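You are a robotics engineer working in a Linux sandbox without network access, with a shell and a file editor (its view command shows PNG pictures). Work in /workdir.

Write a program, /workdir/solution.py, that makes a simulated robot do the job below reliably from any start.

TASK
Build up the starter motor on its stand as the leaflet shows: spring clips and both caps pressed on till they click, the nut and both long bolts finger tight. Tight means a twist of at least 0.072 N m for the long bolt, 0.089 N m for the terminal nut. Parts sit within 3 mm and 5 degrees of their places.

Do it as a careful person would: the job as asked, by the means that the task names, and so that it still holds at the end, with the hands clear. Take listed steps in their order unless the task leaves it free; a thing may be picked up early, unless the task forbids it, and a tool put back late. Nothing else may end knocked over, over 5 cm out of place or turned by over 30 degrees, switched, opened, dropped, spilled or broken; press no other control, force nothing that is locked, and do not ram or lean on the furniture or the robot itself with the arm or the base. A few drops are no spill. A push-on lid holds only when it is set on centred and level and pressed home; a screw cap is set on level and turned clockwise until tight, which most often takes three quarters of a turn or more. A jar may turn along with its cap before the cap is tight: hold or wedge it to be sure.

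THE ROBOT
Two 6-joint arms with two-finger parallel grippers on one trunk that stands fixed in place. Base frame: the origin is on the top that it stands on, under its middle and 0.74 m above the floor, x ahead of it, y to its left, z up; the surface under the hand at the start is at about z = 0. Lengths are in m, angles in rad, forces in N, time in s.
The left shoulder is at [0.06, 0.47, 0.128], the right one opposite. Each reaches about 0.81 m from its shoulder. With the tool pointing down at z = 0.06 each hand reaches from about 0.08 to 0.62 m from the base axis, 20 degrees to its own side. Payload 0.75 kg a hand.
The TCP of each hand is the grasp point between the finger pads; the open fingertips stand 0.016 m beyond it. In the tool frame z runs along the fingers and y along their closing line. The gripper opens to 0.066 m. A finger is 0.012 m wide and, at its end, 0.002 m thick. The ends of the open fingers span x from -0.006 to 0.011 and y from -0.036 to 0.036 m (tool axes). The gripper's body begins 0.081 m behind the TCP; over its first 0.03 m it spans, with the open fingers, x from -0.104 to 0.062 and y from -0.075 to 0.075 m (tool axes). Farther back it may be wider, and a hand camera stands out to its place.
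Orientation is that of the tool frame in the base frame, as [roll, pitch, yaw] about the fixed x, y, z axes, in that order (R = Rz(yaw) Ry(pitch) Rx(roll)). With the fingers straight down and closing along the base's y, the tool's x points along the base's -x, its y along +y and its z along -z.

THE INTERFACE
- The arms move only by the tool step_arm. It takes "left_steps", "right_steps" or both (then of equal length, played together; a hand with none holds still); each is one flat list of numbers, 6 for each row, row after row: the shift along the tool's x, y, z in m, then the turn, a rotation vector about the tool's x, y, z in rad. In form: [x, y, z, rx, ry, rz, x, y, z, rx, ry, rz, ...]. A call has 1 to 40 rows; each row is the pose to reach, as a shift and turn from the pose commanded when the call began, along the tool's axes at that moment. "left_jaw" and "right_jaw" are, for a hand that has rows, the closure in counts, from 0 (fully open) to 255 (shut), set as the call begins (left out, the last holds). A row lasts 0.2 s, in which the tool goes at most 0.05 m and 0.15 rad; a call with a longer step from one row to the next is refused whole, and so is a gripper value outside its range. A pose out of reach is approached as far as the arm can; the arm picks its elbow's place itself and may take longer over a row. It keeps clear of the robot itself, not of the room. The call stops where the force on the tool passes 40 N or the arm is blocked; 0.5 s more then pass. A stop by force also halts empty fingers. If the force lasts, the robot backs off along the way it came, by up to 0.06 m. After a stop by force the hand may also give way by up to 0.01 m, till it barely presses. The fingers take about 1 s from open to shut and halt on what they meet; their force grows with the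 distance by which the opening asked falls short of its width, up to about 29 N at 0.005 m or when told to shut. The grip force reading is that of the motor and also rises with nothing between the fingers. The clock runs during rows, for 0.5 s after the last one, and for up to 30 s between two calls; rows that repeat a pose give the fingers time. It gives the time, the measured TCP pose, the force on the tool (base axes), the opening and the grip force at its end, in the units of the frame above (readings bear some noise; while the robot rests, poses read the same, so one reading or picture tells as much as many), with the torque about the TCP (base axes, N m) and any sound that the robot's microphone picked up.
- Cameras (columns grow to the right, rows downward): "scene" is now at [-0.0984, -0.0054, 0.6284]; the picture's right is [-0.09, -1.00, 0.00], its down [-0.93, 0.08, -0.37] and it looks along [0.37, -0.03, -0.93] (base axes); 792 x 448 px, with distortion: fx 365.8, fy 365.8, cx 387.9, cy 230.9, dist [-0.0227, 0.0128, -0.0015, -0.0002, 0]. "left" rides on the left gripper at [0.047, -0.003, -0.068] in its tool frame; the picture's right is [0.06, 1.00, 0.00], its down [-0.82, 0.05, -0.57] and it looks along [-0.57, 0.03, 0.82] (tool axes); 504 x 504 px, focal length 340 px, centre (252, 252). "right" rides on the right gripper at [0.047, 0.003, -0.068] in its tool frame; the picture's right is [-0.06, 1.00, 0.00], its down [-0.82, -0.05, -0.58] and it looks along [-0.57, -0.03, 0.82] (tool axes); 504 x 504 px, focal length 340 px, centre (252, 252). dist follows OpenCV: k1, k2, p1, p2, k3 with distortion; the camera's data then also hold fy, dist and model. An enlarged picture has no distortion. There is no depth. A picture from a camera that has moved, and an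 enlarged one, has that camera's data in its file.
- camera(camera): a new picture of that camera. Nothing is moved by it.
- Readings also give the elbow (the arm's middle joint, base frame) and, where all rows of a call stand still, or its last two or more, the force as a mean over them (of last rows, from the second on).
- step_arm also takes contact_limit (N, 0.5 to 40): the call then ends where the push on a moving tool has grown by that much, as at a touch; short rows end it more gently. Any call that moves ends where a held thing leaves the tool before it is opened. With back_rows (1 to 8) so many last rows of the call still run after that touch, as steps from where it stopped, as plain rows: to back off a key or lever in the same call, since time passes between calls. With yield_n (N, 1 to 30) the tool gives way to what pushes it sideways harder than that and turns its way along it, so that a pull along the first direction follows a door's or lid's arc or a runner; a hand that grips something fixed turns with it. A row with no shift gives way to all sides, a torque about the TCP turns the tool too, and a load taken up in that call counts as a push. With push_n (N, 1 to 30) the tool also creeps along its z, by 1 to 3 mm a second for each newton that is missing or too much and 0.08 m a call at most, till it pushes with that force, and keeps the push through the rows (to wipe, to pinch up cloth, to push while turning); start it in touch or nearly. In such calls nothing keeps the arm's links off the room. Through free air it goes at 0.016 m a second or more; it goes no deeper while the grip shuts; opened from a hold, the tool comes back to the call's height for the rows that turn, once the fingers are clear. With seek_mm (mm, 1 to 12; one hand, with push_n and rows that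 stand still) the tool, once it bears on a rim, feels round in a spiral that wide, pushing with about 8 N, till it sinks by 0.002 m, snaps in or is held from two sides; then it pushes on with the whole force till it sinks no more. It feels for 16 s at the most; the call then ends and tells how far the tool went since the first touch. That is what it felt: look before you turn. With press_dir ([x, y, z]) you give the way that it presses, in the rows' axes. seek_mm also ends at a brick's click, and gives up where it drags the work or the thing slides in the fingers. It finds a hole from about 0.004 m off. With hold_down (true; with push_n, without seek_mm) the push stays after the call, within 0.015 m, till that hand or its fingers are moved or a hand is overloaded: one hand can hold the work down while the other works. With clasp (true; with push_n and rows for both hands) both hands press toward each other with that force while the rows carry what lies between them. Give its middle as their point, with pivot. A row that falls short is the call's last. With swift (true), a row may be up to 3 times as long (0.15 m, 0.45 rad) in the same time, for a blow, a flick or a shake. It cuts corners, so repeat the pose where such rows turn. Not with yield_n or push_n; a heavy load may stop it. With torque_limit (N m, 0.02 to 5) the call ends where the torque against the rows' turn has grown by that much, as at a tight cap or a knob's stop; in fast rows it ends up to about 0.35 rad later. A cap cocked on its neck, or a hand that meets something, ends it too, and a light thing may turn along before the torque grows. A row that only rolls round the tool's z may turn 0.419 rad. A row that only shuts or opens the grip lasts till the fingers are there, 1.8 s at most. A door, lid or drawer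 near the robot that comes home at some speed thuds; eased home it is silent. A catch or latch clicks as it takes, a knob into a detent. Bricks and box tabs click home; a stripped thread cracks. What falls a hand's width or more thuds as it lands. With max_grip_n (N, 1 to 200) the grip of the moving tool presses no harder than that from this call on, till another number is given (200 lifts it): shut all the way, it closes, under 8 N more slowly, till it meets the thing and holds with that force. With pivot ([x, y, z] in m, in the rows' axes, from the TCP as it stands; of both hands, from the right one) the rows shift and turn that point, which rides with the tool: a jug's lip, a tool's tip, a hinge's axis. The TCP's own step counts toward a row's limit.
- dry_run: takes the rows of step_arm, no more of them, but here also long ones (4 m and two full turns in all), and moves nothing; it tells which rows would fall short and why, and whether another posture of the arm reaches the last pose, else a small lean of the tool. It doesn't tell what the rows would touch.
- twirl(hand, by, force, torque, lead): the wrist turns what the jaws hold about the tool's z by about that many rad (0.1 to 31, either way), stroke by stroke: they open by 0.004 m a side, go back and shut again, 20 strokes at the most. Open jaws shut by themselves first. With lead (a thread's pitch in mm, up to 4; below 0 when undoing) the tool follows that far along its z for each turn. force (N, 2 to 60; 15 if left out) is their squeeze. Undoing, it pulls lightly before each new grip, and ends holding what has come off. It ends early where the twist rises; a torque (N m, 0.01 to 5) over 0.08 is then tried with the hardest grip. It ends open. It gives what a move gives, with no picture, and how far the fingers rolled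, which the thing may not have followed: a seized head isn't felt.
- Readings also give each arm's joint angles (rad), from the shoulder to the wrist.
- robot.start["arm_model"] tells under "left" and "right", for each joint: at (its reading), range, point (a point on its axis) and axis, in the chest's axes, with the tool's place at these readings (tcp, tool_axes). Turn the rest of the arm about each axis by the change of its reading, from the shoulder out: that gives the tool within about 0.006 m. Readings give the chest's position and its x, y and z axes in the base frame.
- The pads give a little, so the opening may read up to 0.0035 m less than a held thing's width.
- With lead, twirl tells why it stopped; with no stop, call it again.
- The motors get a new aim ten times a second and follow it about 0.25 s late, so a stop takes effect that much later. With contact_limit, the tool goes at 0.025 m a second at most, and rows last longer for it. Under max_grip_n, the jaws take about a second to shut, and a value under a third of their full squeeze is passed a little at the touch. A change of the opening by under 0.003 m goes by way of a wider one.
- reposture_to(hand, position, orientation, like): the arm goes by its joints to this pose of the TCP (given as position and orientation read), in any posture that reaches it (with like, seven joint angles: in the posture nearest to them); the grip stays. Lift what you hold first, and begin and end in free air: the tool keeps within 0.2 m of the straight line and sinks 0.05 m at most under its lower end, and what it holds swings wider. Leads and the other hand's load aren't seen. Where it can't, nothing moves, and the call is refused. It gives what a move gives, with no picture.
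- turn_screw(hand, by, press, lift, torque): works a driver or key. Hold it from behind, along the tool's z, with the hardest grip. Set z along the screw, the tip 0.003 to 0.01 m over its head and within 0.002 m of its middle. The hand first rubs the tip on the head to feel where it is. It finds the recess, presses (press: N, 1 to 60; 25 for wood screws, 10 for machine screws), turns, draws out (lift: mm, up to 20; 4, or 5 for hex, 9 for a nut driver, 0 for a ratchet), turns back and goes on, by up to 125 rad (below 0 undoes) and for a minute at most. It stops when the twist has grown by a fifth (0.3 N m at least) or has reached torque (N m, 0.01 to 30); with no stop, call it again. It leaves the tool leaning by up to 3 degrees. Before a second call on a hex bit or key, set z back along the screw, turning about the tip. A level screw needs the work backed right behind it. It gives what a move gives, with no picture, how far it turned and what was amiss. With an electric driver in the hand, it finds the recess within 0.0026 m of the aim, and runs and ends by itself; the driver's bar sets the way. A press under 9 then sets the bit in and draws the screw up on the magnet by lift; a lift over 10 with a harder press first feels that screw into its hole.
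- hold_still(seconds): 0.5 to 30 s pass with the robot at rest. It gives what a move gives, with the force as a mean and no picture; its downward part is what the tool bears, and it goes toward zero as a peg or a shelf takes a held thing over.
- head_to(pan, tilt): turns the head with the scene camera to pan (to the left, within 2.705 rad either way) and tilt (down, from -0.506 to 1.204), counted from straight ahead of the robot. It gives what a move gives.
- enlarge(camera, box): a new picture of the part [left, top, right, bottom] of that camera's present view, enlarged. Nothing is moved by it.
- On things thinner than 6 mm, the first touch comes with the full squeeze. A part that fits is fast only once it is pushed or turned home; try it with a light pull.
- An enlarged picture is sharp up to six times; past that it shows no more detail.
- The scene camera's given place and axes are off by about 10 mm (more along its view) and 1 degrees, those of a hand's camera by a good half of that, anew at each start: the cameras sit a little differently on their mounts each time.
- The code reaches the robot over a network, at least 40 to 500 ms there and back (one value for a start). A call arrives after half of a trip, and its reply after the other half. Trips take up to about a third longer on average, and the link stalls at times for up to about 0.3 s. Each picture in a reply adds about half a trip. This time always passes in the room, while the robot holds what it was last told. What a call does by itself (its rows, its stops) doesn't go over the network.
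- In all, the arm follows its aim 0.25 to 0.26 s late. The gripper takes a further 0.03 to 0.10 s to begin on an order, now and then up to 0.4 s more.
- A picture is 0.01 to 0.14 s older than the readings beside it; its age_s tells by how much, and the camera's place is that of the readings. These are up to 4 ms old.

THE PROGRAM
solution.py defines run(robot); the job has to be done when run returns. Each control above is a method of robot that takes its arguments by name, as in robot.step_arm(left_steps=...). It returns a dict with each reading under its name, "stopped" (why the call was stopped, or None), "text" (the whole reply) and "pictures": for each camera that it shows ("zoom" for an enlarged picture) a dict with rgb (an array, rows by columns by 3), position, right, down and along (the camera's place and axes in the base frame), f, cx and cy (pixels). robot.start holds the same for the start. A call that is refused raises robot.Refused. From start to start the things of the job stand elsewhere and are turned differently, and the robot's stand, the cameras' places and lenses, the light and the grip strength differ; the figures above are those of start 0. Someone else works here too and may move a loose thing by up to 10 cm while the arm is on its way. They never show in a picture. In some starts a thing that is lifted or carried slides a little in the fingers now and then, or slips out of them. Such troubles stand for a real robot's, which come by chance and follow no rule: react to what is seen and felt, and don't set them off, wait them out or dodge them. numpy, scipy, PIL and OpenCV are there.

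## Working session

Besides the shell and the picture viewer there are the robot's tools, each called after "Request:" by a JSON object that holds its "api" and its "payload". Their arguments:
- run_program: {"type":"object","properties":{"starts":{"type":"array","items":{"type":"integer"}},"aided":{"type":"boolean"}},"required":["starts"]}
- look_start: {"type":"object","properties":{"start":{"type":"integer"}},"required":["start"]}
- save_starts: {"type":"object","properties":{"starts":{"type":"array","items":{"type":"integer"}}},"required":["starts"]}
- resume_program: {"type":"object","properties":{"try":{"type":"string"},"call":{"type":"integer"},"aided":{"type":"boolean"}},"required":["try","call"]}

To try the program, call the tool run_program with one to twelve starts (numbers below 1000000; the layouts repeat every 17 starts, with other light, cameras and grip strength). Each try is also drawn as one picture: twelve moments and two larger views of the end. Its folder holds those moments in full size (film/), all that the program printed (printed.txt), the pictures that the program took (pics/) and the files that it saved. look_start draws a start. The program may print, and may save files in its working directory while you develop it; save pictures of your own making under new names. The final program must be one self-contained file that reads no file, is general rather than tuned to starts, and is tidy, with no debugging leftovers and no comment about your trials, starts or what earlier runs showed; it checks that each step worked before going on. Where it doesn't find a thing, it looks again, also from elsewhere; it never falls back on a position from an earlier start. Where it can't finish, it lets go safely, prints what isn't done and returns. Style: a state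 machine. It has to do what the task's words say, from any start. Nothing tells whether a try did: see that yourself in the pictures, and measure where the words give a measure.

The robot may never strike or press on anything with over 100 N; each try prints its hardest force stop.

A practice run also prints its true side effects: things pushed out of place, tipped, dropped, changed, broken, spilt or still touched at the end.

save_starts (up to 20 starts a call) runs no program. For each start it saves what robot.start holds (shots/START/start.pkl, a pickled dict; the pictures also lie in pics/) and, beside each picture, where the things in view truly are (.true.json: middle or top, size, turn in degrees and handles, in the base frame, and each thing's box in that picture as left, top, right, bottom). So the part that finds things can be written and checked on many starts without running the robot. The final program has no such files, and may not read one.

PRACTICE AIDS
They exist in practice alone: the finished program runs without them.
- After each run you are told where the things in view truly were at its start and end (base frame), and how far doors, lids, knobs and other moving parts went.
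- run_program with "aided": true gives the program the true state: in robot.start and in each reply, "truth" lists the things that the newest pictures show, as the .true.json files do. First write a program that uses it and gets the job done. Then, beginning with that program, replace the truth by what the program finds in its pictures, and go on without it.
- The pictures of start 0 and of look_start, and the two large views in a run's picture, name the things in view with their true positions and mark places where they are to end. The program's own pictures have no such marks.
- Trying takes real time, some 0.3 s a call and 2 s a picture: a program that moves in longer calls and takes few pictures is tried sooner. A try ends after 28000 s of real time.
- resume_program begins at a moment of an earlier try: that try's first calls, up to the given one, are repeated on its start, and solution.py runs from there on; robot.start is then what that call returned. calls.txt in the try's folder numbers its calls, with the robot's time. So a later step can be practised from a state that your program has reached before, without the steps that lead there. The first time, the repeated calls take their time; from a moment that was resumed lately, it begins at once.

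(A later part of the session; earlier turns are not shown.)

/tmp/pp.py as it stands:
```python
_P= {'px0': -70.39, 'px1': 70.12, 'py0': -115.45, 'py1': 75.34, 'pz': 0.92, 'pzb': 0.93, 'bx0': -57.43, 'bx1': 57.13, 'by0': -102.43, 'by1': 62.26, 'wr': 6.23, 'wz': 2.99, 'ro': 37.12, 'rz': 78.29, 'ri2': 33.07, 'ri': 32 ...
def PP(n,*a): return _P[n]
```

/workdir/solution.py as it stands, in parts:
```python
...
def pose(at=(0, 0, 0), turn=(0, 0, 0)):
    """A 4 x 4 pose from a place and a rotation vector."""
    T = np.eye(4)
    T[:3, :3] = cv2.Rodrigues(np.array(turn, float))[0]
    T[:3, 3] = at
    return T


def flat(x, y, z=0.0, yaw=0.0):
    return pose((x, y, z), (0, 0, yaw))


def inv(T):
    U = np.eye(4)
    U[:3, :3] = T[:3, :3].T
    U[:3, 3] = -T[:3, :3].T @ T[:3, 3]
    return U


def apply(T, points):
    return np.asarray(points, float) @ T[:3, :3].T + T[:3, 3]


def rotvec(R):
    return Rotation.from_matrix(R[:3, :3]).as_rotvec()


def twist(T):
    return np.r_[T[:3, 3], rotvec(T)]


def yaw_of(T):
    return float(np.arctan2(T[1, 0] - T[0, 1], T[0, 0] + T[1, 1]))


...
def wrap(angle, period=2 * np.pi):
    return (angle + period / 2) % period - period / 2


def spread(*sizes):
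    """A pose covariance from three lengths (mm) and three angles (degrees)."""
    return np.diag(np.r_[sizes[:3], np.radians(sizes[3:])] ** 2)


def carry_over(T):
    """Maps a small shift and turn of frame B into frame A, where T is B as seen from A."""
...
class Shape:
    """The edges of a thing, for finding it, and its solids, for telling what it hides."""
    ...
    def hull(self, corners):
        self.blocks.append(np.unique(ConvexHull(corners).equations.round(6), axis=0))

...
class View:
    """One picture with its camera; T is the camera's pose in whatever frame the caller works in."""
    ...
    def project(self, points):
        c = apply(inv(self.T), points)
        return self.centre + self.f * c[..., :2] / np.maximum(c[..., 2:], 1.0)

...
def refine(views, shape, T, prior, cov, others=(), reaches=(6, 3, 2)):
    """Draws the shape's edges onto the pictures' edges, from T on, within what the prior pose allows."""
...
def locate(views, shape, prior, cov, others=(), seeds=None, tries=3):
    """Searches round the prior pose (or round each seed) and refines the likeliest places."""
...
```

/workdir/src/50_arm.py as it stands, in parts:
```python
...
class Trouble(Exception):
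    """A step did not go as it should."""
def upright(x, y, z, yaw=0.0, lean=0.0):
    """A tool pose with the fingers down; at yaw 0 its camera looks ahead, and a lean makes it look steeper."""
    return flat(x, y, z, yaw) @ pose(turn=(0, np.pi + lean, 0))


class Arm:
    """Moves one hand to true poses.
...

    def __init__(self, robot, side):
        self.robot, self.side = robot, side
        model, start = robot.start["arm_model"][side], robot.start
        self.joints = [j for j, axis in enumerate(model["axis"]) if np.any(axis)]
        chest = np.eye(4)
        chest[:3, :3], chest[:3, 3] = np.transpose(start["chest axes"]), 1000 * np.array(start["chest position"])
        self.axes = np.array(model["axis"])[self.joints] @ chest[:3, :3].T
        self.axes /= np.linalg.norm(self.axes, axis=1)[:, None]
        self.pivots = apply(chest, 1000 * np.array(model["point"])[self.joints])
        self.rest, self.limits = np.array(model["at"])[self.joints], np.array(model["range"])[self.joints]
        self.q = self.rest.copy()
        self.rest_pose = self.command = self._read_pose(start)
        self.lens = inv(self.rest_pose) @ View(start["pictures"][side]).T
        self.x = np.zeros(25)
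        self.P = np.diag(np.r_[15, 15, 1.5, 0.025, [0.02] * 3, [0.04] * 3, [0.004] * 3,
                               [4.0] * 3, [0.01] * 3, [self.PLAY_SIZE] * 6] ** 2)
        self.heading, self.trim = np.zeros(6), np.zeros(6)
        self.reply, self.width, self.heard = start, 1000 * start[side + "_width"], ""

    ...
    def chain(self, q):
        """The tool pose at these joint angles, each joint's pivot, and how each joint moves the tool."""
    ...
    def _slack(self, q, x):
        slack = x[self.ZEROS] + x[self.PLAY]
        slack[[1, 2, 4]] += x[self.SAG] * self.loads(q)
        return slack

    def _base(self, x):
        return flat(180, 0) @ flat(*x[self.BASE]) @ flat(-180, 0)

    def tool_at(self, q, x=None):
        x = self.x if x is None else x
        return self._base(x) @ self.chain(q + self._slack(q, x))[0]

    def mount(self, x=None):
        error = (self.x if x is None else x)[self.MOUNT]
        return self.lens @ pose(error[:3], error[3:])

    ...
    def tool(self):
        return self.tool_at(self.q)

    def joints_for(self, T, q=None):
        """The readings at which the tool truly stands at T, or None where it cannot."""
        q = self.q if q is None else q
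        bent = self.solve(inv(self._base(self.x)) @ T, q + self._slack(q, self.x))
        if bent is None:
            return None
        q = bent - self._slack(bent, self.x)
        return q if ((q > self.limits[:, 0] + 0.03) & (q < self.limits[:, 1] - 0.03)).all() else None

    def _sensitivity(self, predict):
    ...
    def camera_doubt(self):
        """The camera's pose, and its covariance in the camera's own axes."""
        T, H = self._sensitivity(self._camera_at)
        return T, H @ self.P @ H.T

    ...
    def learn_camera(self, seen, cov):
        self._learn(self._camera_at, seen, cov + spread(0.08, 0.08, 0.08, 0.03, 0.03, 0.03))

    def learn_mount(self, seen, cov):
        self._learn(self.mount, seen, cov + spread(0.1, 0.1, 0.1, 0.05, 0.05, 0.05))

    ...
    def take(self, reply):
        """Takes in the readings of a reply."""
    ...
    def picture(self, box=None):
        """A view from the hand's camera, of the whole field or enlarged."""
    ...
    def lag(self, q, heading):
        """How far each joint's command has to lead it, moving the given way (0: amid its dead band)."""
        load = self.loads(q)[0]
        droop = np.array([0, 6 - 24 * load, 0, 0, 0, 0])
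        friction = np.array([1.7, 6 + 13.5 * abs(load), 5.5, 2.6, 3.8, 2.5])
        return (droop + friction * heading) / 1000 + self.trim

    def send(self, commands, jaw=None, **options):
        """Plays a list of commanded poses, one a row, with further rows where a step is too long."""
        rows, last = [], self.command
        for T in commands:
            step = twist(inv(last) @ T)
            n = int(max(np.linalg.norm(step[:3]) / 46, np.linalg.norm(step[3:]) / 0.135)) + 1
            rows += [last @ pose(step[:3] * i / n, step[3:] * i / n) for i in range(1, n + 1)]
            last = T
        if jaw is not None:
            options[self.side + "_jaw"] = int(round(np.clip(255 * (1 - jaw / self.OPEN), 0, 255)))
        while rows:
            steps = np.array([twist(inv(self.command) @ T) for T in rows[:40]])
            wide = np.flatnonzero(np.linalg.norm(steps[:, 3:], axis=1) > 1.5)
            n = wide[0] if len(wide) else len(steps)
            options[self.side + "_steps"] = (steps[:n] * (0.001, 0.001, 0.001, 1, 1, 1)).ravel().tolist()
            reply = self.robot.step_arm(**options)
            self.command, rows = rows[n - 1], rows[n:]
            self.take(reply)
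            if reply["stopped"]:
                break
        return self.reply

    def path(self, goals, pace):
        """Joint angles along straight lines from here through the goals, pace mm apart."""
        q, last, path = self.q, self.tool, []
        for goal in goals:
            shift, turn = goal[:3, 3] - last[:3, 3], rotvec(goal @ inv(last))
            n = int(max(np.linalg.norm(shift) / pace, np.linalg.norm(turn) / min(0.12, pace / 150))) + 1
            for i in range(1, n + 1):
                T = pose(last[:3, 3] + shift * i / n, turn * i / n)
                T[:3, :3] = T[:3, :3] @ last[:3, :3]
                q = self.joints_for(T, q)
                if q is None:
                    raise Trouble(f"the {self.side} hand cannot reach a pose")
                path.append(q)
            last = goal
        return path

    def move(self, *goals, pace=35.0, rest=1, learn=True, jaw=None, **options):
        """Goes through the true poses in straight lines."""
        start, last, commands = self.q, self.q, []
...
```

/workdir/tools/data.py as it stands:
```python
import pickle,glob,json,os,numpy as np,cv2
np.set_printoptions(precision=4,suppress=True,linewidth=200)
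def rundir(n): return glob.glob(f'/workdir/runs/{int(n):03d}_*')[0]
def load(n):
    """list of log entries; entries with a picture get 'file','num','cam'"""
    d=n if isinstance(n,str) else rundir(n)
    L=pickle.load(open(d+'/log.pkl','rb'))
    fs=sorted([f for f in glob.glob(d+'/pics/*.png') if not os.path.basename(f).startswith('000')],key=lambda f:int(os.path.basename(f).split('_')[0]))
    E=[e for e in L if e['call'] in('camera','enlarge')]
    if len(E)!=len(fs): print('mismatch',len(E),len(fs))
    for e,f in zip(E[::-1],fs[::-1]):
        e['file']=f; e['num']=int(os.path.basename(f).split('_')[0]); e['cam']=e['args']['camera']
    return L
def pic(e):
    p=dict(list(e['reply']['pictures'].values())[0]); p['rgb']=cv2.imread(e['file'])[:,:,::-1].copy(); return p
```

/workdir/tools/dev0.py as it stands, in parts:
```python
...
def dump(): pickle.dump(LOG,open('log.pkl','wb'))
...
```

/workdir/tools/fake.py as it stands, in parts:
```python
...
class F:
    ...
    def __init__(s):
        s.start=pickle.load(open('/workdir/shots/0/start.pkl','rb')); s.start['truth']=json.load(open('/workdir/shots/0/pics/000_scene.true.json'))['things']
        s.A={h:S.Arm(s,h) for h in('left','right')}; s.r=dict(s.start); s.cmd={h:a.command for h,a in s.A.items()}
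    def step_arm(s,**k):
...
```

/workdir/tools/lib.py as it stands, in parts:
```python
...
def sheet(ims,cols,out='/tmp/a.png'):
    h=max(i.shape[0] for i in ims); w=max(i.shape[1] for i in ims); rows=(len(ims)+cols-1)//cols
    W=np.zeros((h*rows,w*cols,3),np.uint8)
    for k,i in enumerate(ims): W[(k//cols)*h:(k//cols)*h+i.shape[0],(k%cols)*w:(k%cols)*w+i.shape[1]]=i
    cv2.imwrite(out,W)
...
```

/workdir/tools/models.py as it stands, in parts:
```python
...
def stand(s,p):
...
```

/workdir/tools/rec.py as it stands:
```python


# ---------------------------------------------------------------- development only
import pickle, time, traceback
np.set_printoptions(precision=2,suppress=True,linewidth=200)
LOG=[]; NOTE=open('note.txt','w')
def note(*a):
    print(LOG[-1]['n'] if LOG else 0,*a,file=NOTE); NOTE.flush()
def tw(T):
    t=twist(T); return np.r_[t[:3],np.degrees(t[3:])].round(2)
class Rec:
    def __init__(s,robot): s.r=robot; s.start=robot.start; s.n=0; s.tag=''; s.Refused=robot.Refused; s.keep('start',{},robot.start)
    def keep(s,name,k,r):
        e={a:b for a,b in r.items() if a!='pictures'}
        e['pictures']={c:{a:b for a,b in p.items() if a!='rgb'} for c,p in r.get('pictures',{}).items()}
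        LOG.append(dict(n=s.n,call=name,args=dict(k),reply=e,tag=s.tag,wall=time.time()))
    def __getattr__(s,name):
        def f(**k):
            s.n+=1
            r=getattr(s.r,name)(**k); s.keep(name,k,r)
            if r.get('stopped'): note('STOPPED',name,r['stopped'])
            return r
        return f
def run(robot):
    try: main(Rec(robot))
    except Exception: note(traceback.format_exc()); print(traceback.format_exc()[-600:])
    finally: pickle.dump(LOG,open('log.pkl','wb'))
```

View /tmp/a.png

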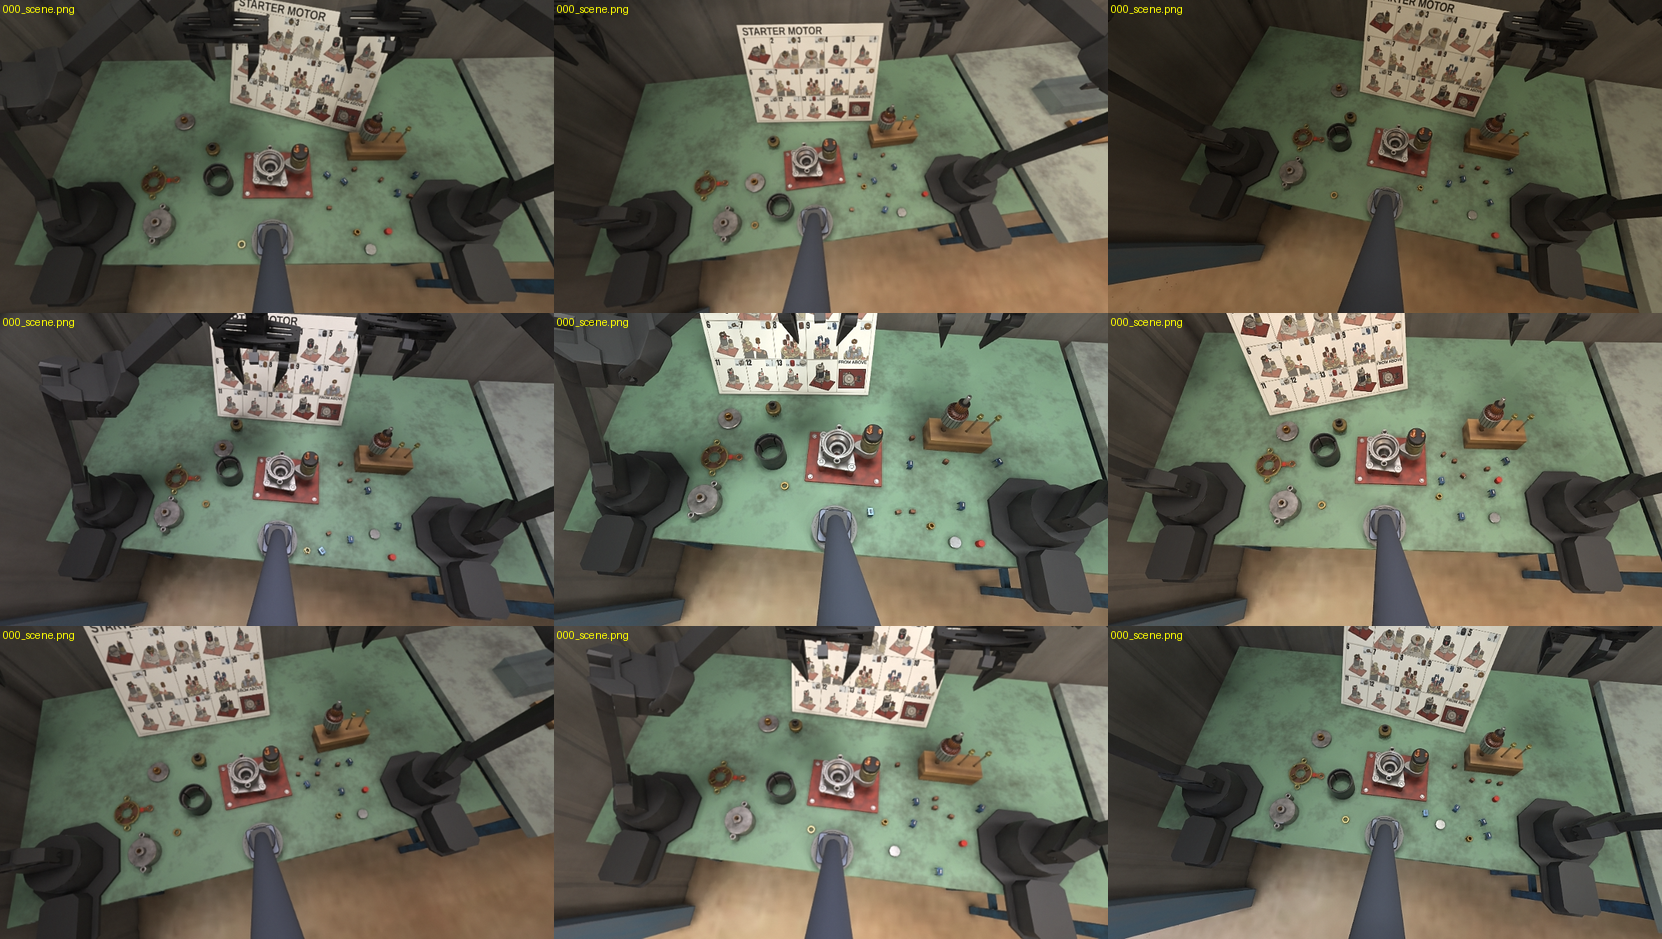

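```bash
cd /workdir && cat > src/45_room.py <<'E'


# ---------------------------------------------------------------- room to move in

def fingers(width):
    """The two fingers at this opening, in the tool frame."""
    shape = Shape(1.0)
    for side in (1, -1):
        near, far, outer, back, inner, *root = (np.array(
            [(9.04, 0, 15.3), (-0.56, -0.08, 15), (9.04, 1.35, 16.3), (15.31, 15.11, -15), (-13.23, 3.51, -20),
             (-0.56, 1.35, 16), (-11.5, 15, -15), (16, 3.5, -20), (-25, 7, -55), (22, 7, -55), (-25, 35, -50), (23, 35, -50)])
            + (0, width / 2, 0)) * (1, side, 1)
        for a, b in ((near, far), (outer, back), (far, inner)):
            shape.line(a, b)
        shape.hull([near, far, outer, back, inner] + root)
    return shape


def hand_points(width):
    """Points on the outside of the hand at this opening, in the tool frame."""
    points = []
    for z in (16, 10, 3, -5, -15, -27, -40, -53, -67):
        back = 16 - z
        xs = np.linspace(max(-0.6 - 0.36 * back, -22), 9 + 0.2 * back, 3 + (back > 12))
        ys = np.linspace(0.1 * back, 1.4 + 0.46 * back, 2 + (back > 25)) + width / 2
        points += [(x, side * y, z) for x in xs for y in ys for side in (1, -1)]
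    for x0, x1, half, low, high in HAND_BLOCKS:
        xs, ys, zs = (np.linspace(a, b, int(abs(b - a) / 12) + 2) for a, b in ((x0, x1), (-half, half), (low, high)))
        points += [(x, y, low) for x in xs for y in ys]
        points += [(x, y, z) for z in zs[2::2] for x in xs for y in ys if x in (x0, x1) or abs(y) == half]
    return np.array(points, float)


HAND_BLOCKS = [(-104, 62, 75, -81, -150), (30, 68, 22, -56, -81)]


class Room:
    """What stands on the table, each thing as a few upright blocks with rounded corners."""

    def __init__(self):
        self.things = {}

    def put(self, name, T, blocks):
        """Each block is x, y, half length, half width, corner radius and top, in the thing's frame."""
        rows = [np.r_[apply(T, (x, y, 0))[:2], yaw_of(T), hx, hy, r, top + T[2, 3]] for x, y, hx, hy, r, top in blocks]
        self.things[name] = np.array(rows)

    def gap(self, points, without=()):
        """The least distance from the points to anything but the things named."""
        blocks = np.vstack([rows for name, rows in self.things.items() if name not in without])
        low, high = points.min(0) - 40, points.max(0) + 40
        size = np.hypot(blocks[:, 3], blocks[:, 4])[:, None] + blocks[:, 5:6]
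        blocks = blocks[((blocks[:, :2] + size > low[:2]) & (blocks[:, :2] - size < high[:2])).all(1) & (blocks[:, 6] > low[2])]
        if not len(blocks):
            return 40.0
        x, y, yaw, hx, hy, r, top = blocks.T[:, :, None]
        dx, dy, c, s = points[:, 0] - x, points[:, 1] - y, np.cos(yaw), np.sin(yaw)
        u, v = np.abs(c * dx + s * dy) - hx, np.abs(c * dy - s * dx) - hy
        aside = np.hypot(np.maximum(u, 0), np.maximum(v, 0)) + np.minimum(np.maximum(u, v), 0) - r
        above = points[:, 2] - top
        gaps = np.hypot(np.maximum(aside, 0), np.maximum(above, 0)) + np.minimum(np.maximum(aside, above), 0)
        return min(40.0, float(gaps.min()))
E
python - <<'E'
s=open('/workdir/src/50_arm.py').read()
s=s.replace('''    def __init__(self, robot, side):
        self.robot, self.side = robot, side
''','''    def __init__(self, robot, side, room):
        self.robot, self.side, self.room = robot, side, room
        self.load, self.load_name = np.zeros((0, 3)), None
''')
s=s.replace('''        q = bent - self._slack(bent, self.x)
        return q if ((q > self.limits[:, 0] + 0.03) & (q < self.limits[:, 1] - 0.03)).all() else None
''','''        found = bent - self._slack(bent, self.x)
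        spare = lambda a: np.minimum(a - self.limits[:, 0], self.limits[:, 1] - a)
        return found if (spare(found) > np.minimum(0.05, spare(q) - 0.01)).all() else None

    def reach(self, T):
        """The readings for a pose anywhere on the table, with the elbow up, or None."""
        q = np.array([0, 0, 1.5, 0, 1.6, 0])
        bearing = lambda U: np.arctan2(*(apply(U, (0, 0, -200)) - self.pivots[0])[1::-1])
        q[0] = wrap(bearing(T) - bearing(self.chain(q)[0])) * np.sign(self.axes[0, 2])
        U, _, J = self.chain(q)
        q[5] = np.clip(wrap(yaw_of(T @ inv(U))) * np.sign(J[5, 5]), -2.9, 2.9)
        return self.joints_for(T, q)
''')
a=s.index('    def send(')
s=s[:a]+'''    def send(self, commands, jaw=None, **options):
        """Plays a list of commanded poses, one a row, with further rows where a step is too long."""
        rows, last = [], self.command
        for T in commands:
            step = twist(inv(last) @ T)
            n = int(max(np.linalg.norm(step[:3]) / 48, np.linalg.norm(step[3:]) / 0.145)) + 1
            rows += [last @ pose(step[:3] * i / n, step[3:] * i / n) for i in range(1, n + 1)]
            last = T
        if jaw is not None:
            options[self.side + "_jaw"] = int(round(np.clip(255 * (1 - jaw / self.OPEN), 0, 255)))
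        while rows:
            steps = np.array([twist(inv(self.command) @ T) for T in rows[:40]])
            sudden = np.flatnonzero(np.linalg.norm(np.diff(steps[:, 3:], axis=0), axis=1) > 0.149)
            n = sudden[0] + 1 if len(sudden) else len(steps)
            options[self.side + "_steps"] = (steps[:n] * (0.001, 0.001, 0.001, 1, 1, 1)).ravel().tolist()
            reply = self.robot.step_arm(**options)
            self.command, rows = rows[n - 1], rows[n:]
            self.take(reply)
            if "out of reach" in reply["text"]:
                self.regain_command()
                raise Trouble(f"the {self.side} arm fell short of a pose")
            if reply["stopped"]:
                break
        return self.reply

    def regain_command(self):
        """Gives the arm a known commanded pose again, where it stands."""
        T = self.chain(self.q + self.lag(self.q, np.zeros(6)))[0]
        turn = Rotation.from_matrix(T[:3, :3]).as_euler("xyz")
        reply = self.robot.reposture_to(hand=self.side, position=(T[:3, 3] / 1000).tolist(), orientation=turn.tolist(),
                                        like=list(self.reply[self.side + "_joint angles"]))
        self.command, self.heading = T, np.zeros(6)
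        self.take(reply)

    def line(self, goals, pace=40.0, q=None):
        """Joint angles along straight lines through the goals, pace mm apart."""
        q = self.q if q is None else q
        last, path = self.tool_at(q), []
        for goal in goals:
            shift, turn = goal[:3, 3] - last[:3, 3], rotvec(goal @ inv(last))
            n = int(max(np.linalg.norm(shift) / pace, np.linalg.norm(turn) / min(0.12, pace / 150))) + 1
            for i in range(1, n + 1):
                T = pose(last[:3, 3] + shift * i / n, turn * i / n)
                T[:3, :3] = T[:3, :3] @ last[:3, :3]
                q = self.joints_for(T, q)
                if q is None:
                    raise Trouble(f"the {self.side} hand cannot reach a pose")
                path.append(q)
            last = goal
        return path

    def swing(self, start, end):
        """Joint angles that go evenly from start to end, a row apart."""
        poses = [self.chain(start + (end - start) * t)[0] for t in np.linspace(0, 1, 7)]
        steps = np.array([twist(inv(a) @ b) for a, b in zip(poses, poses[1:])])
        n = int(6 * max(np.linalg.norm(steps[:, :3], axis=1).max() / 44, np.linalg.norm(steps[:, 3:], axis=1).max() / 0.135)) + 1
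        return [start + (end - start) * i / n for i in range(1, n + 1)]

    def gap(self, q, hand, without=()):
        """How near the arm, the given points of its hand and its load come to anything."""
        T, pivots, _ = self.chain(q + self._slack(q, self.x))
        base = self._base(self.x)
        joints = np.vstack([pivots[2:5], apply(T, (0, 0, -130))])
        links = np.vstack([np.linspace(a, b, 6) for a, b in zip(joints, joints[1:])])
        without = tuple(without) + (self.load_name,)
        points = apply(base @ T, np.vstack([hand, self.load]))
        return min(self.room.gap(points, without), self.room.gap(apply(base, links), without) - 40 + 15)

    def raised(self, q, height):
        """The way straight up from q to this height, or as far as the arm gets."""
        T, path = self.tool_at(q), []
        for z in np.linspace(T[2, 3], height, int(max(height - T[2, 3], 0) / 42 + 1.99))[1:]:
            q = self.joints_for(flat(0, 0, z - T[2, 3]) @ T, q)
            if q is None or q[2] < 0.3:
                break
            path.append(q)
        return path

    def route(self, end, width, margin=12.0):
        """The lowest clear way to the joint angles end: up, across and down."""
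        hand = hand_points(max(width, self.width))
        levels = [self.tool[2, 3], self.tool_at(end)[2, 3]]
        margin = min(margin, 0.8 * max(min(self.gap(q, hand) for q in (self.q, end)), 5.0))
        for detour in (False, True):
            for height in [min(levels)] + list(np.arange(max(levels), 400, 30)):
                up, down = self.raised(self.q, height), self.raised(end, height)
                stops = [(up or [self.q])[-1], (down or [end])[-1]]
                if detour:
                    middle = self.reach(upright(170, np.sign(self.pivots[0, 1]) * 230, max(height, 150)))
                    stops[1:1] = [np.r_[middle[:5], stop[5]] for stop in stops]
                across = [q for a, b in zip(stops, stops[1:]) for q in self.swing(a, b)]
                if all(self.gap(q, hand) > margin for q in stops[:1] + across):
                    return up + across + (down[-2::-1] + [end] if down else [])
        raise Trouble(f"the {self.side} hand finds no clear way")

    def follow(self, path, rest=1, jaw=None, **options):
        """Leads each joint along the path by what it trails."""
        last, commands = self.q, []
        for q in path:
            moving = np.abs(q - last) > 0.0007
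            self.heading = np.where(moving, np.sign(q - last), self.heading)
            last = np.where(moving, q, last)
            commands.append(self.chain(q + self.lag(q, self.heading))[0])
        return self.send(commands + commands[-1:] * rest, jaw, **options)

    def move(self, *goals, pace=40.0, **options):
        """Goes through the true poses in straight lines."""
        return self.follow(self.line(goals, pace), **options)

    def travel(self, goal, jaw=None, rest=2):
        """Goes to a pose by a clear way."""
        end = self.reach(goal)
        if end is None:
            raise Trouble(f"the {self.side} hand cannot reach a pose")
        if self.follow(self.route(end, jaw or 0), rest, jaw)["stopped"]:
            raise Trouble(f"the {self.side} arm met something on its way")

    def miss(self, goal, point=(0, 0, 0)):
        """How far a point of the tool is from where it would be with the tool at goal."""
        return apply(goal, point) - apply(self.tool, point)
'''
open('/workdir/src/50_arm.py','w').write(s)
E
cat > exp3.py <<'E'
def main(robot):
    truth={}
    for t in robot.start['truth']: truth.setdefault(t['name'],[]).append(t)
    sh=Shape(3); stand(sh,PP); S=flat(182,5)
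    room=Room(); A={h:Arm(robot,h,room) for h in('left','right')}
    room.put('stand',S,[(0,-20,70,95,0,6),(0,0,45,37,9,56),(0,0,10,0,42,80),(0,-71,0,0,23,160)])
    room.put('pole',np.eye(4),[(0,0,0,0,50,25),(0,0,0,0,35,700)])
    room.put('bases',np.eye(4),[(60,470,0,0,105,20),(60,-470,0,0,105,20),(60,470,0,0,70,150),(60,-470,0,0,70,150)])
    room.put('rack',flat(260,-300),[(0,0,30,75,0,50)]); room.put('leaf',flat(460,30),[(0,0,90,190,0,320)])
    for k,ts in truth.items():
        for i,t in enumerate(ts): room.put(k+str(i),flat(*(np.array(t['centre'][:2])*1e3)),[(0,0,0,0,max(t['size'][:2])*520,t['foot_top_z'][1]*1e3)])
    at=lambda k: np.array(truth[k][0]['centre'])*1e3
    def aim(P,dist,yaw,lean,up=0.25):
        T=upright(0,0,0,yaw,lean); d=np.array([-0.57,0,0.82])+up*np.array([0.82,0,0.57]); d/=np.linalg.norm(d)
        T[:3,3]=np.array(P)-T[:3,:3]@d*dist-T[:3,:3]@np.array([47,0,-68]); return T
    def shot(a,P=None,size=0):
        if P is None: v=a.picture()
        else:
            v=View(robot.start['pictures'][a.side],a.tool@a.mount()); c=v.project(np.array(P,float)); r=np.clip(size*v.f/np.linalg.norm(P-v.T[:3,3]),42,252); c=np.clip(c,r,504-r)
            v=a.picture([int(c[0]-r),int(c[1]-r),int(c[0]+r),int(c[1]+r)])
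        LOG[-1].update(T=v.T,tool=a.tool,w=a.width,q=a.q); return v
    def see(a):
        v=shot(a); T,C=a.camera_doubt(); M=carry_over(inv(S)@T); C=M@(C+spread(.5,.5,.5,.2,.2,.2))@M.T; FR=[(fingers(a.width),a.tool,6)]
        seeds=[T@pose(turn=(0,0,x))@inv(T)@S for x in (0,-.04,.04)] if C[5,5]>0.0003 else None
        f=locate([v],sh,S,C,FR,seeds,tries=4); f=refine([v],sh,f.T,f.T,M@spread(20,20,20,5,5,5)@M.T,FR,(4,2,2))
        seen=S@inv(f.T)@T; N=carry_over(inv(T)@f.T)
        if f.score>0.3: a.learn_camera(seen,N@f.cov@N.T)
        LOG[-1]['seen']=seen
        note(a.side,round(f.score,2),f.count,'innov',tw(inv(T)@seen)); return v
    def see_fingers(a,v):
        M=a.mount(); v.T=M; N=carry_over(M); C=N@a.P[a.MOUNT,a.MOUNT]@N.T; F=fingers(a.width)
        f=locate([v],F,np.eye(4),C,tries=3); f=refine([v],F,f.T,f.T,spread(20,20,20,5,5,5),(),(3,2))
        N=carry_over(inv(M)); seen=inv(f.T)@M
        if f.score>0.3: a.learn_mount(seen,N@f.cov@N.T)
        note('fingers',round(f.score,2),f.count,tw(f.T),np.sqrt(np.diag(f.cov))*[1,1,1,57,57,57],tw(a.mount()))
    def go(a,T,**k):
        q=a.reach(T)
        if q is None: note('no reach'); return False
        g=a.gap(q,hand_points(66))
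        if g<10: note('no room',round(g)); return False
        try: a.travel(T,**k); return True
        except Trouble as t: note('trouble',t); return False
    for h,sg in(('right',1),('left',-1)):
        a=A[h]; robot.tag='cal'
        for k,(yaw,lean,dist) in enumerate([(0,0.1,300),(sg*1.5,0.1,270),(sg*1.3,-0.3,290),(-sg*1.2,0.4,280),(sg*2.4,0.1,270),(0,0.3,250)]):
            if go(a,aim((182,-15,70),dist,yaw,lean,0.15),rest=3):
                v=see(a); note('miss',a.miss(aim((182,-15,70),dist,yaw,lean,0.15)))
                if k in(0,3): see_fingers(a,v)
        note('x',a.x*np.r_[1,1,1,[1e3]*10,1,1,1,[1e3]*9])
        if h=='right':
            note(robot.dry_run(right_steps=[0,0,0.01,0,0,0])['text'])
            d=lambda: note('cmd-read',tw(inv(a.chain(a.q)[0])@a.command))
            d(); a.regain_command(); d(); note(a.reply['text'][-300:])
            for dz in (20,-20): G=flat(0,0,dz)@a.tool; a.move(G,rest=2); note('after',a.miss(G))
            things=[('armature',(260,-253,115),85,230),('bolt',(260,-330,95),60,200)]
        else:
            things=[(k,at(k),s,d) for k,s,d in [('eared end cover',62,190),('strapped brush holder',62,160),('field housing',55,200),('drive pinion',34,150),('round centre plate',42,150)]]
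        for name,P,size,dist in things:
            robot.tag=name; n=0
            for yaw,lean in [(0,-0.4),(-sg*0.9,0.0),(sg*1.2,0.5),(sg*1.4,-0.45),(sg*2.5,0.1),(sg*0.6,-0.2),(0,0.3)]:
                if n<(3 if 'cover' in name else 5) and go(a,aim(P,dist,yaw,lean),rest=3): shot(a,np.array(P,float),size); n+=1
        go(a,upright(200,-330*sg,280,sg*0.8))
    robot.tag='other'; l,r=A['left'],A['right']
    go(l,upright(170,130,270,-1.57,-0.8),rest=3)
    for yaw,w in ((0,66),(1.57,66),(3.1,12),(0.8,12)):
        if go(r,upright(170,-170,200,yaw),jaw=w,rest=6): shot(l,r.tool[:3,3]+(0,0,80),150); LOG[-1]['other']=r.tool; LOG[-1]['w']=r.width; LOG[-1]['oq']=r.q
    pickle.dump({h:(a.x,a.P) for h,a in A.items()},open('cal.pkl','wb'))
E
cat > tools/build.sh <<'E'
#!/bin/bash
# build.sh exp.py : experiment build
cd /workdir; cat src/[1-5]*.py <(grep -v "from lib" tools/models.py) tools/pp.py tools/rec.py $1 > solution.py
E
chmod +x tools/build.sh; cp /tmp/pp.py tools/pp.py; sed -i 's/S.Arm(s,h)/S.Arm(s,h,None)/; s/^S.run(F()); .*/S.run(F()); print(open("note.txt").read()[-2500:], len(S.LOG))/' tools/fake.py; tools/build.sh exp3.py; time python tools/fake.py | cut -c1-120 | grep -v "^[a-z]"
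```

```text
20.   20.   20.    4.97  4.97  4.97] [ 46.94   2.35 -68.38 -26.85 -28.44  90.19]
11 right 0.0 883 innov [-0.  0. -0. -0.  0. -0.]
11 miss [-0.15 -1.31  3.07]
13 right 0.0 890 innov [-0.  0. -0. -0.  0. -0.]
13 miss [-0.76 -0.97  3.22]
13 x [0. 0. 0. 0. 0. 0. 0. 0. 0. 0. 0. 0. 0. 0. 0. 0. 0. 0. 0. 0. 0. 0. 0. 0. 0.]
14 time_s: 0.0
14 cmd-read [ 1.72 -1.05 -4.25 -0.51 -0.19 -0.16]
15 cmd-read [ 3.48 -2.15 -8.54 -1.02 -0.39 -0.32]
15 0.0, 0.0]
16 after [-0.46 -2.32  7.99]
17 after [ 0.35  2.12 -8.1 ]
21 no reach
31 no room 0
40 left 0.0 886 innov [ 0. -0. -0.  0.  0. -0.]
40 miss [1.05 1.23 3.74]
40 fingers 0.0 110 [ 0. -0. -0. -0. -0. -0.] [20.   20.   20.    4.97  4.97  4.97] [ 47.28  -2.52 -68.07 -28.03 -26.4   
42 left 0.0 1027 innov [ 0.  0. -0.  0. -0. -0.]
42 miss [ -0.25  -3.92 -11.52]
44 left 0.0 941 innov [ 0.  0. -0. -0. -0. -0.]
44 miss [ 1.64 -2.13 -5.48]
46 left 0.0 985 innov [-0. -0. -0. -0.  0.  0.]
46 miss [-0.83  1.31  3.38]
46 fingers 0.0 110 [ 0. -0. -0. -0. -0. -0.] [20.   20.   20.    4.97  4.97  4.97] [ 47.28  -2.52 -68.07 -28.03 -26.4   
49 left 0.0 902 innov [ 0.  0. -0.  0. -0. -0.]
49 miss [-0.02  1.21  3.45]
51 left 0.0 881 innov [ 0.  0. -0. -0.  0.  0.]
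51 miss [-0.77  0.75  3.66]
51 x [0. 0. 0. 0. 0. 0. 0. 0. 0. 0. 0. 0. 0. 0. 0. 0. 0. 0. 0. 0. 0. 0. 0. 0. 0.]
63 no room -11
79 no room 8
79 no room -13
85 no room -32
85 no room 5
85 no room -3
85 no room -86
87 no room -4
87 no room -1
87 no room -15
 98
real	0m8.003s
user	0m7.674s
sys	0m0.416s
```

```bash
cd /workdir && grep -n "no room\|no reach\|trouble" /tmp/fake/note.txt | tr '\n' ';'; python - <<'E'
import sys; sys.path.insert(0,'/workdir/tools')
from lib import *
L=pickle.load(open('/tmp/fake/log.pkl','rb'))
print([(e['n'],e['tag'][:5],e['call'][:3]) for e in L if e['n']>50])
E
```

```text
48:21 no reach;49:31 no room 0;65:63 no room -11;66:79 no room 8;67:79 no room -13;68:85 no room -32;69:85 no room 5;70:85 no room -3;71:85 no room -86;72:87 no room -4;73:87 no room -1;74:87 no room -15;[(51, 'cal', 'cam'), (52, 'eared', 'ste'), (53, 'eared', 'enl'), (54, 'eared', 'ste'), (55, 'eared', 'enl'), (56, 'eared', 'ste'), (57, 'eared', 'enl'), (58, 'strap', 'ste'), (59, 'strap', 'enl'), (60, 'strap', 'ste'), (61, 'strap', 'enl'), (62, 'strap', 'ste'), (63, 'strap', 'enl'), (64, 'strap', 'ste'), (65, 'strap', 'enl'), (66, 'strap', 'ste'), (67, 'strap', 'enl'), (68, 'field', 'ste'), (69, 'field', 'enl'), (70, 'field', 'ste'), (71, 'field', 'enl'), (72, 'field', 'ste'), (73, 'field', 'enl'), (74, 'field', 'ste'), (75, 'field', 'enl'), (76, 'field', 'ste'), (77, 'field', 'enl'), (78, 'drive', 'ste'), (79, 'drive', 'enl'), (80, 'drive', 'ste'), (81, 'drive', 'enl'), (82, 'drive', 'ste'), (83, 'drive', 'enl'), (84, 'drive', 'ste'), (85, 'drive', 'enl'), (86, 'round', 'ste'), (87, 'round', 'enl'), (88, 'round', 'ste'), (89, 'other', 'ste'), (90, 'other', 'ste'), (91, 'other', 'enl'), (92, 'other', 'ste'), (93, 'other', 'enl'), (94, 'other', 'ste'), (95, 'other', 'enl'),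 (96, 'other', 'ste'), (97, 'other', 'enl')]
```

```bash
cd /workdir && sed -i 's/(sg\*0.6,-0.2),(0,0.3)\]:/(sg*0.6,-0.2),(0,0.3),(-sg*1.5,-0.3),(sg*2.0,-0.3),(sg*1.5,0),(-sg*0.5,-0.5)]:/' exp3.py && tools/build.sh exp3.py
```

```text
(no output)
```

Request:
{"api": "run_program", "payload": {"starts": [0], "aided": true}}

```text
start 0: the program ran to its end; ended at 214 s after 99 calls; force stops 0; side effects: none; picture: runs/010_start0/film.png
truly, at the start (base frame, m): drive pinion middle [0.243, 0.191, 0.022], turned -69.0 degrees; round centre plate middle [0.335, 0.28, 0.01], turned -79.0 degrees; field housing middle [0.116, 0.132, 0.032], turned -91.0 degrees; small armature middle [0.26, -0.253, 0.093], turned -90.0 degrees; strapped brush holder middle [0.167, 0.291, 0.008], turned -85.0 degrees; thrust collar middle [0.022, 0.072, 0.004], turned -88.0 degrees; eared end cover middle [0.035, 0.256, 0.023], turned -110.0 degrees; copper brush middle [0.143, -0.151, 0.008], turned -113.0 degrees; copper brush middle [0.138, -0.26, 0.008], turned -110.0 degrees; copper brush middle [0.075, -0.157, 0.008], turned -90.0 degrees; copper brush middle [0.133, -0.201, 0.008], turned -96.0 degrees; spring clip middle [0.076, -0.092, 0.012], turned -66.0 degrees; spring clip middle [0.182, -0.267, 0.012], turned -106.0 degrees; spring clip middle [0.058, -0.285, 0.012], turned -76.0 degrees; spring clip middle [0.174, -0.393, 0.012], turned -103.0 degrees; long bolt middle [0.26, -0.31, 0.063], turned -90.0 degrees
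truly, at the end (base frame, m): drive pinion middle [0.243, 0.191, 0.022], turned -69.0 degrees; round centre plate middle [0.335, 0.28, 0.01], turned -79.0 degrees; field housing middle [0.116, 0.132, 0.032], turned -91.0 degrees; small armature middle [0.26, -0.253, 0.093], turned -90.0 degrees; strapped brush holder middle [0.167, 0.291, 0.008], turned -85.0 degrees; thrust collar middle [0.022, 0.072, 0.004], turned -88.0 degrees; eared end cover middle [0.035, 0.256, 0.023], turned -110.0 degrees; copper brush middle [0.143, -0.151, 0.008], turned -113.0 degrees; copper brush middle [0.138, -0.26, 0.008], turned -110.0 degrees; copper brush middle [0.075, -0.157, 0.008], turned -90.0 degrees; copper brush middle [0.133, -0.201, 0.008], turned -96.0 degrees; spring clip middle [0.076, -0.092, 0.012], turned -66.0 degrees; spring clip middle [0.182, -0.267, 0.012], turned -106.0 degrees; spring clip middle [0.058, -0.285, 0.012], turned -76.0 degrees; spring clip middle [0.174, -0.393, 0.012], turned -103.0 degrees; long bolt middle [0.26, -0.31, 0.063], turned -90.0 degrees
```

```bash
cd /workdir; ls runs; cat runs/010*/note.txt | cut -c1-220 | grep -v "^left_\|^right_\|^chest"
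```

```text
002_start0
003_start0
004_start0
005_start0
006_start0
007_start0
008_start0
009_start0
010_start0
2 right 0.7 891 innov [  2.89 -10.54   3.09  -1.36  -1.41   2.04]
2 miss [ 6.58 -2.06  5.39]
2 fingers 0.94 110 [-1.78  2.08  2.16 -0.06 -0.31 -0.38] [0.03 0.05 0.08 0.12 0.16 0.11] [ 48.96   0.46 -69.58 -26.6  -28.41  90.66]
4 right 0.72 956 innov [-0.32  2.96  0.69  0.3  -0.03  0.06]
4 miss [-0.37 -2.41 -1.9 ]
6 right 0.67 705 innov [ 0.34 -1.01  0.19  0.12 -0.13 -0.08]
6 miss [1.62 1.15 0.03]
8 right 0.71 1021 innov [-1.09  0.66 -0.01  0.38  0.27  0.01]
8 miss [-0.27  0.91  0.27]
8 fingers 0.94 110 [-0.03 -0.13  0.03 -0.2   0.13 -0.13] [0.03 0.05 0.08 0.13 0.16 0.11] [ 48.77   0.22 -69.75 -26.57 -28.21  90.65]
11 right 0.67 892 innov [ 0.21  0.98 -0.29  0.08 -0.03 -0.  ]
11 miss [ 0.12  0.26 -1.29]
13 right 0.71 883 innov [-1.01  0.74  0.45  0.07  0.17 -0.  ]
13 miss [-0.43 -0.23 -1.66]
13 x [-12.43   2.26  -1.95  14.62  -4.58  12.58   0.43 -31.49 -10.56  35.84  -1.83  -0.22   0.2   -2.28  -0.55  -2.09   6.16  -2.48   6.28  -0.14   0.     0.01  -0.08   0.03   0.  ]
14 every row is in reach
14 cmd-read [-0.33 -0.49  0.28 -0.4   0.56  0.08]
15 cmd-read [ 4.24 -0.85 -8.47 -1.05 -0.38 -0.42]
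15 .11, 0.18, 0.12]
head pan, tilt: [-0.087, 1.196]
16 after [-0.25  0.03  4.94]
17 after [-0.48  0.48  3.66]
21 no reach
31 no room 0
40 left 0.73 939 innov [ 0.12 -5.32 -3.02 -1.83 -1.5   0.88]
40 miss [5.11 5.4  2.1 ]
40 fingers 0.94 110 [ 1.5  -4.64  6.08  0.7   0.11 -0.09] [0.03 0.05 0.09 0.12 0.16 0.1 ] [ 46.22   1.26 -73.96 -28.77 -26.25  83.91]
42 left 0.72 1019 innov [-0.2   0.82  0.04  0.55 -0.11  0.07]
42 miss [ 0.47 -0.31  0.83]
44 left 0.67 948 innov [-0.02  0.62 -0.14  0.19  0.01  0.13]
44 miss [ 0.72 -2.24  1.93]
46 left 0.71 962 innov [ 0.67 -1.13  0.54 -0.02 -0.18 -0.02]
46 miss [ 0.34 -1.58  3.62]
46 fingers 0.88 110 [ 0.07 -0.01  0.02  0.05  0.3   0.04] [0.03 0.05 0.09 0.14 0.18 0.11] [ 46.     1.7  -74.19 -28.42 -26.25  84.01]
49 left 0.68 867 innov [ 0.22  0.77  0.04 -0.02 -0.01 -0.07]
49 miss [0.21 0.05 2.76]
51 left 0.72 878 innov [ 0.05  0.43 -0.04  0.03 -0.08  0.02]
51 miss [-0.69  0.77  3.72]
51 x [ -2.2    0.33  -1.42   9.48  20.27   6.88  -3.03 -34.05 -26.71 -30.83  -0.02   1.37   1.36   4.15   4.78  -4.13  -2.58   3.23   9.11  -0.04  -0.03  -0.05  -0.02  -0.05  -0.02]
63 no room -11
79 no room 8
79 no room -13
85 no room -32
87 no room 5
87 no room -3
87 no room -86
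89 no room -4
89 no room -1
89 no room -15
89 no room -33
89 no room -13
89 no room -33
89 no room -3
```

```bash
cd /workdir
cat > t9.py <<'E'
import sys; sys.path.insert(0,'tools')
from lib import *
L=load(10)
Z=[e for e in L if e['call']=='enlarge']
print([(e['num'],e['tag'][:6]) for e in Z])
g=lambda im:(255*(im/255.)**0.75).astype(np.uint8)
f=lambda e:g(cv2.imread(e['file'])[::-1,::-1])
T=lambda t:[e for e in Z if t in e['tag']]
sheet([f(e) for e in T('holder')[:3]+T('housing')[:3]+T('pinion')[:2]+T('plate')[:1]],3)
sheet([f(e) for e in T('other')[:4]+T('arma')[:1]+T('bolt')[:1]],3,'/tmp/b.png')
E
python t9.py
```

```text
[(24, 'armatu'), (26, 'armatu'), (29, 'armatu'), (31, 'armatu'), (34, 'armatu'), (36, 'bolt'), (39, 'bolt'), (41, 'bolt'), (44, 'bolt'), (47, 'bolt'), (69, 'eared '), (71, 'eared '), (74, 'eared '), (76, 'strapp'), (79, 'strapp'), (81, 'strapp'), (84, 'strapp'), (86, 'strapp'), (88, 'field '), (91, 'field '), (93, 'field '), (96, 'field '), (98, 'field '), (101, 'drive '), (103, 'drive '), (105, 'drive '), (108, 'drive '), (110, 'drive '), (113, 'round '), (117, 'other'), (120, 'other'), (122, 'other'), (124, 'other')]
```

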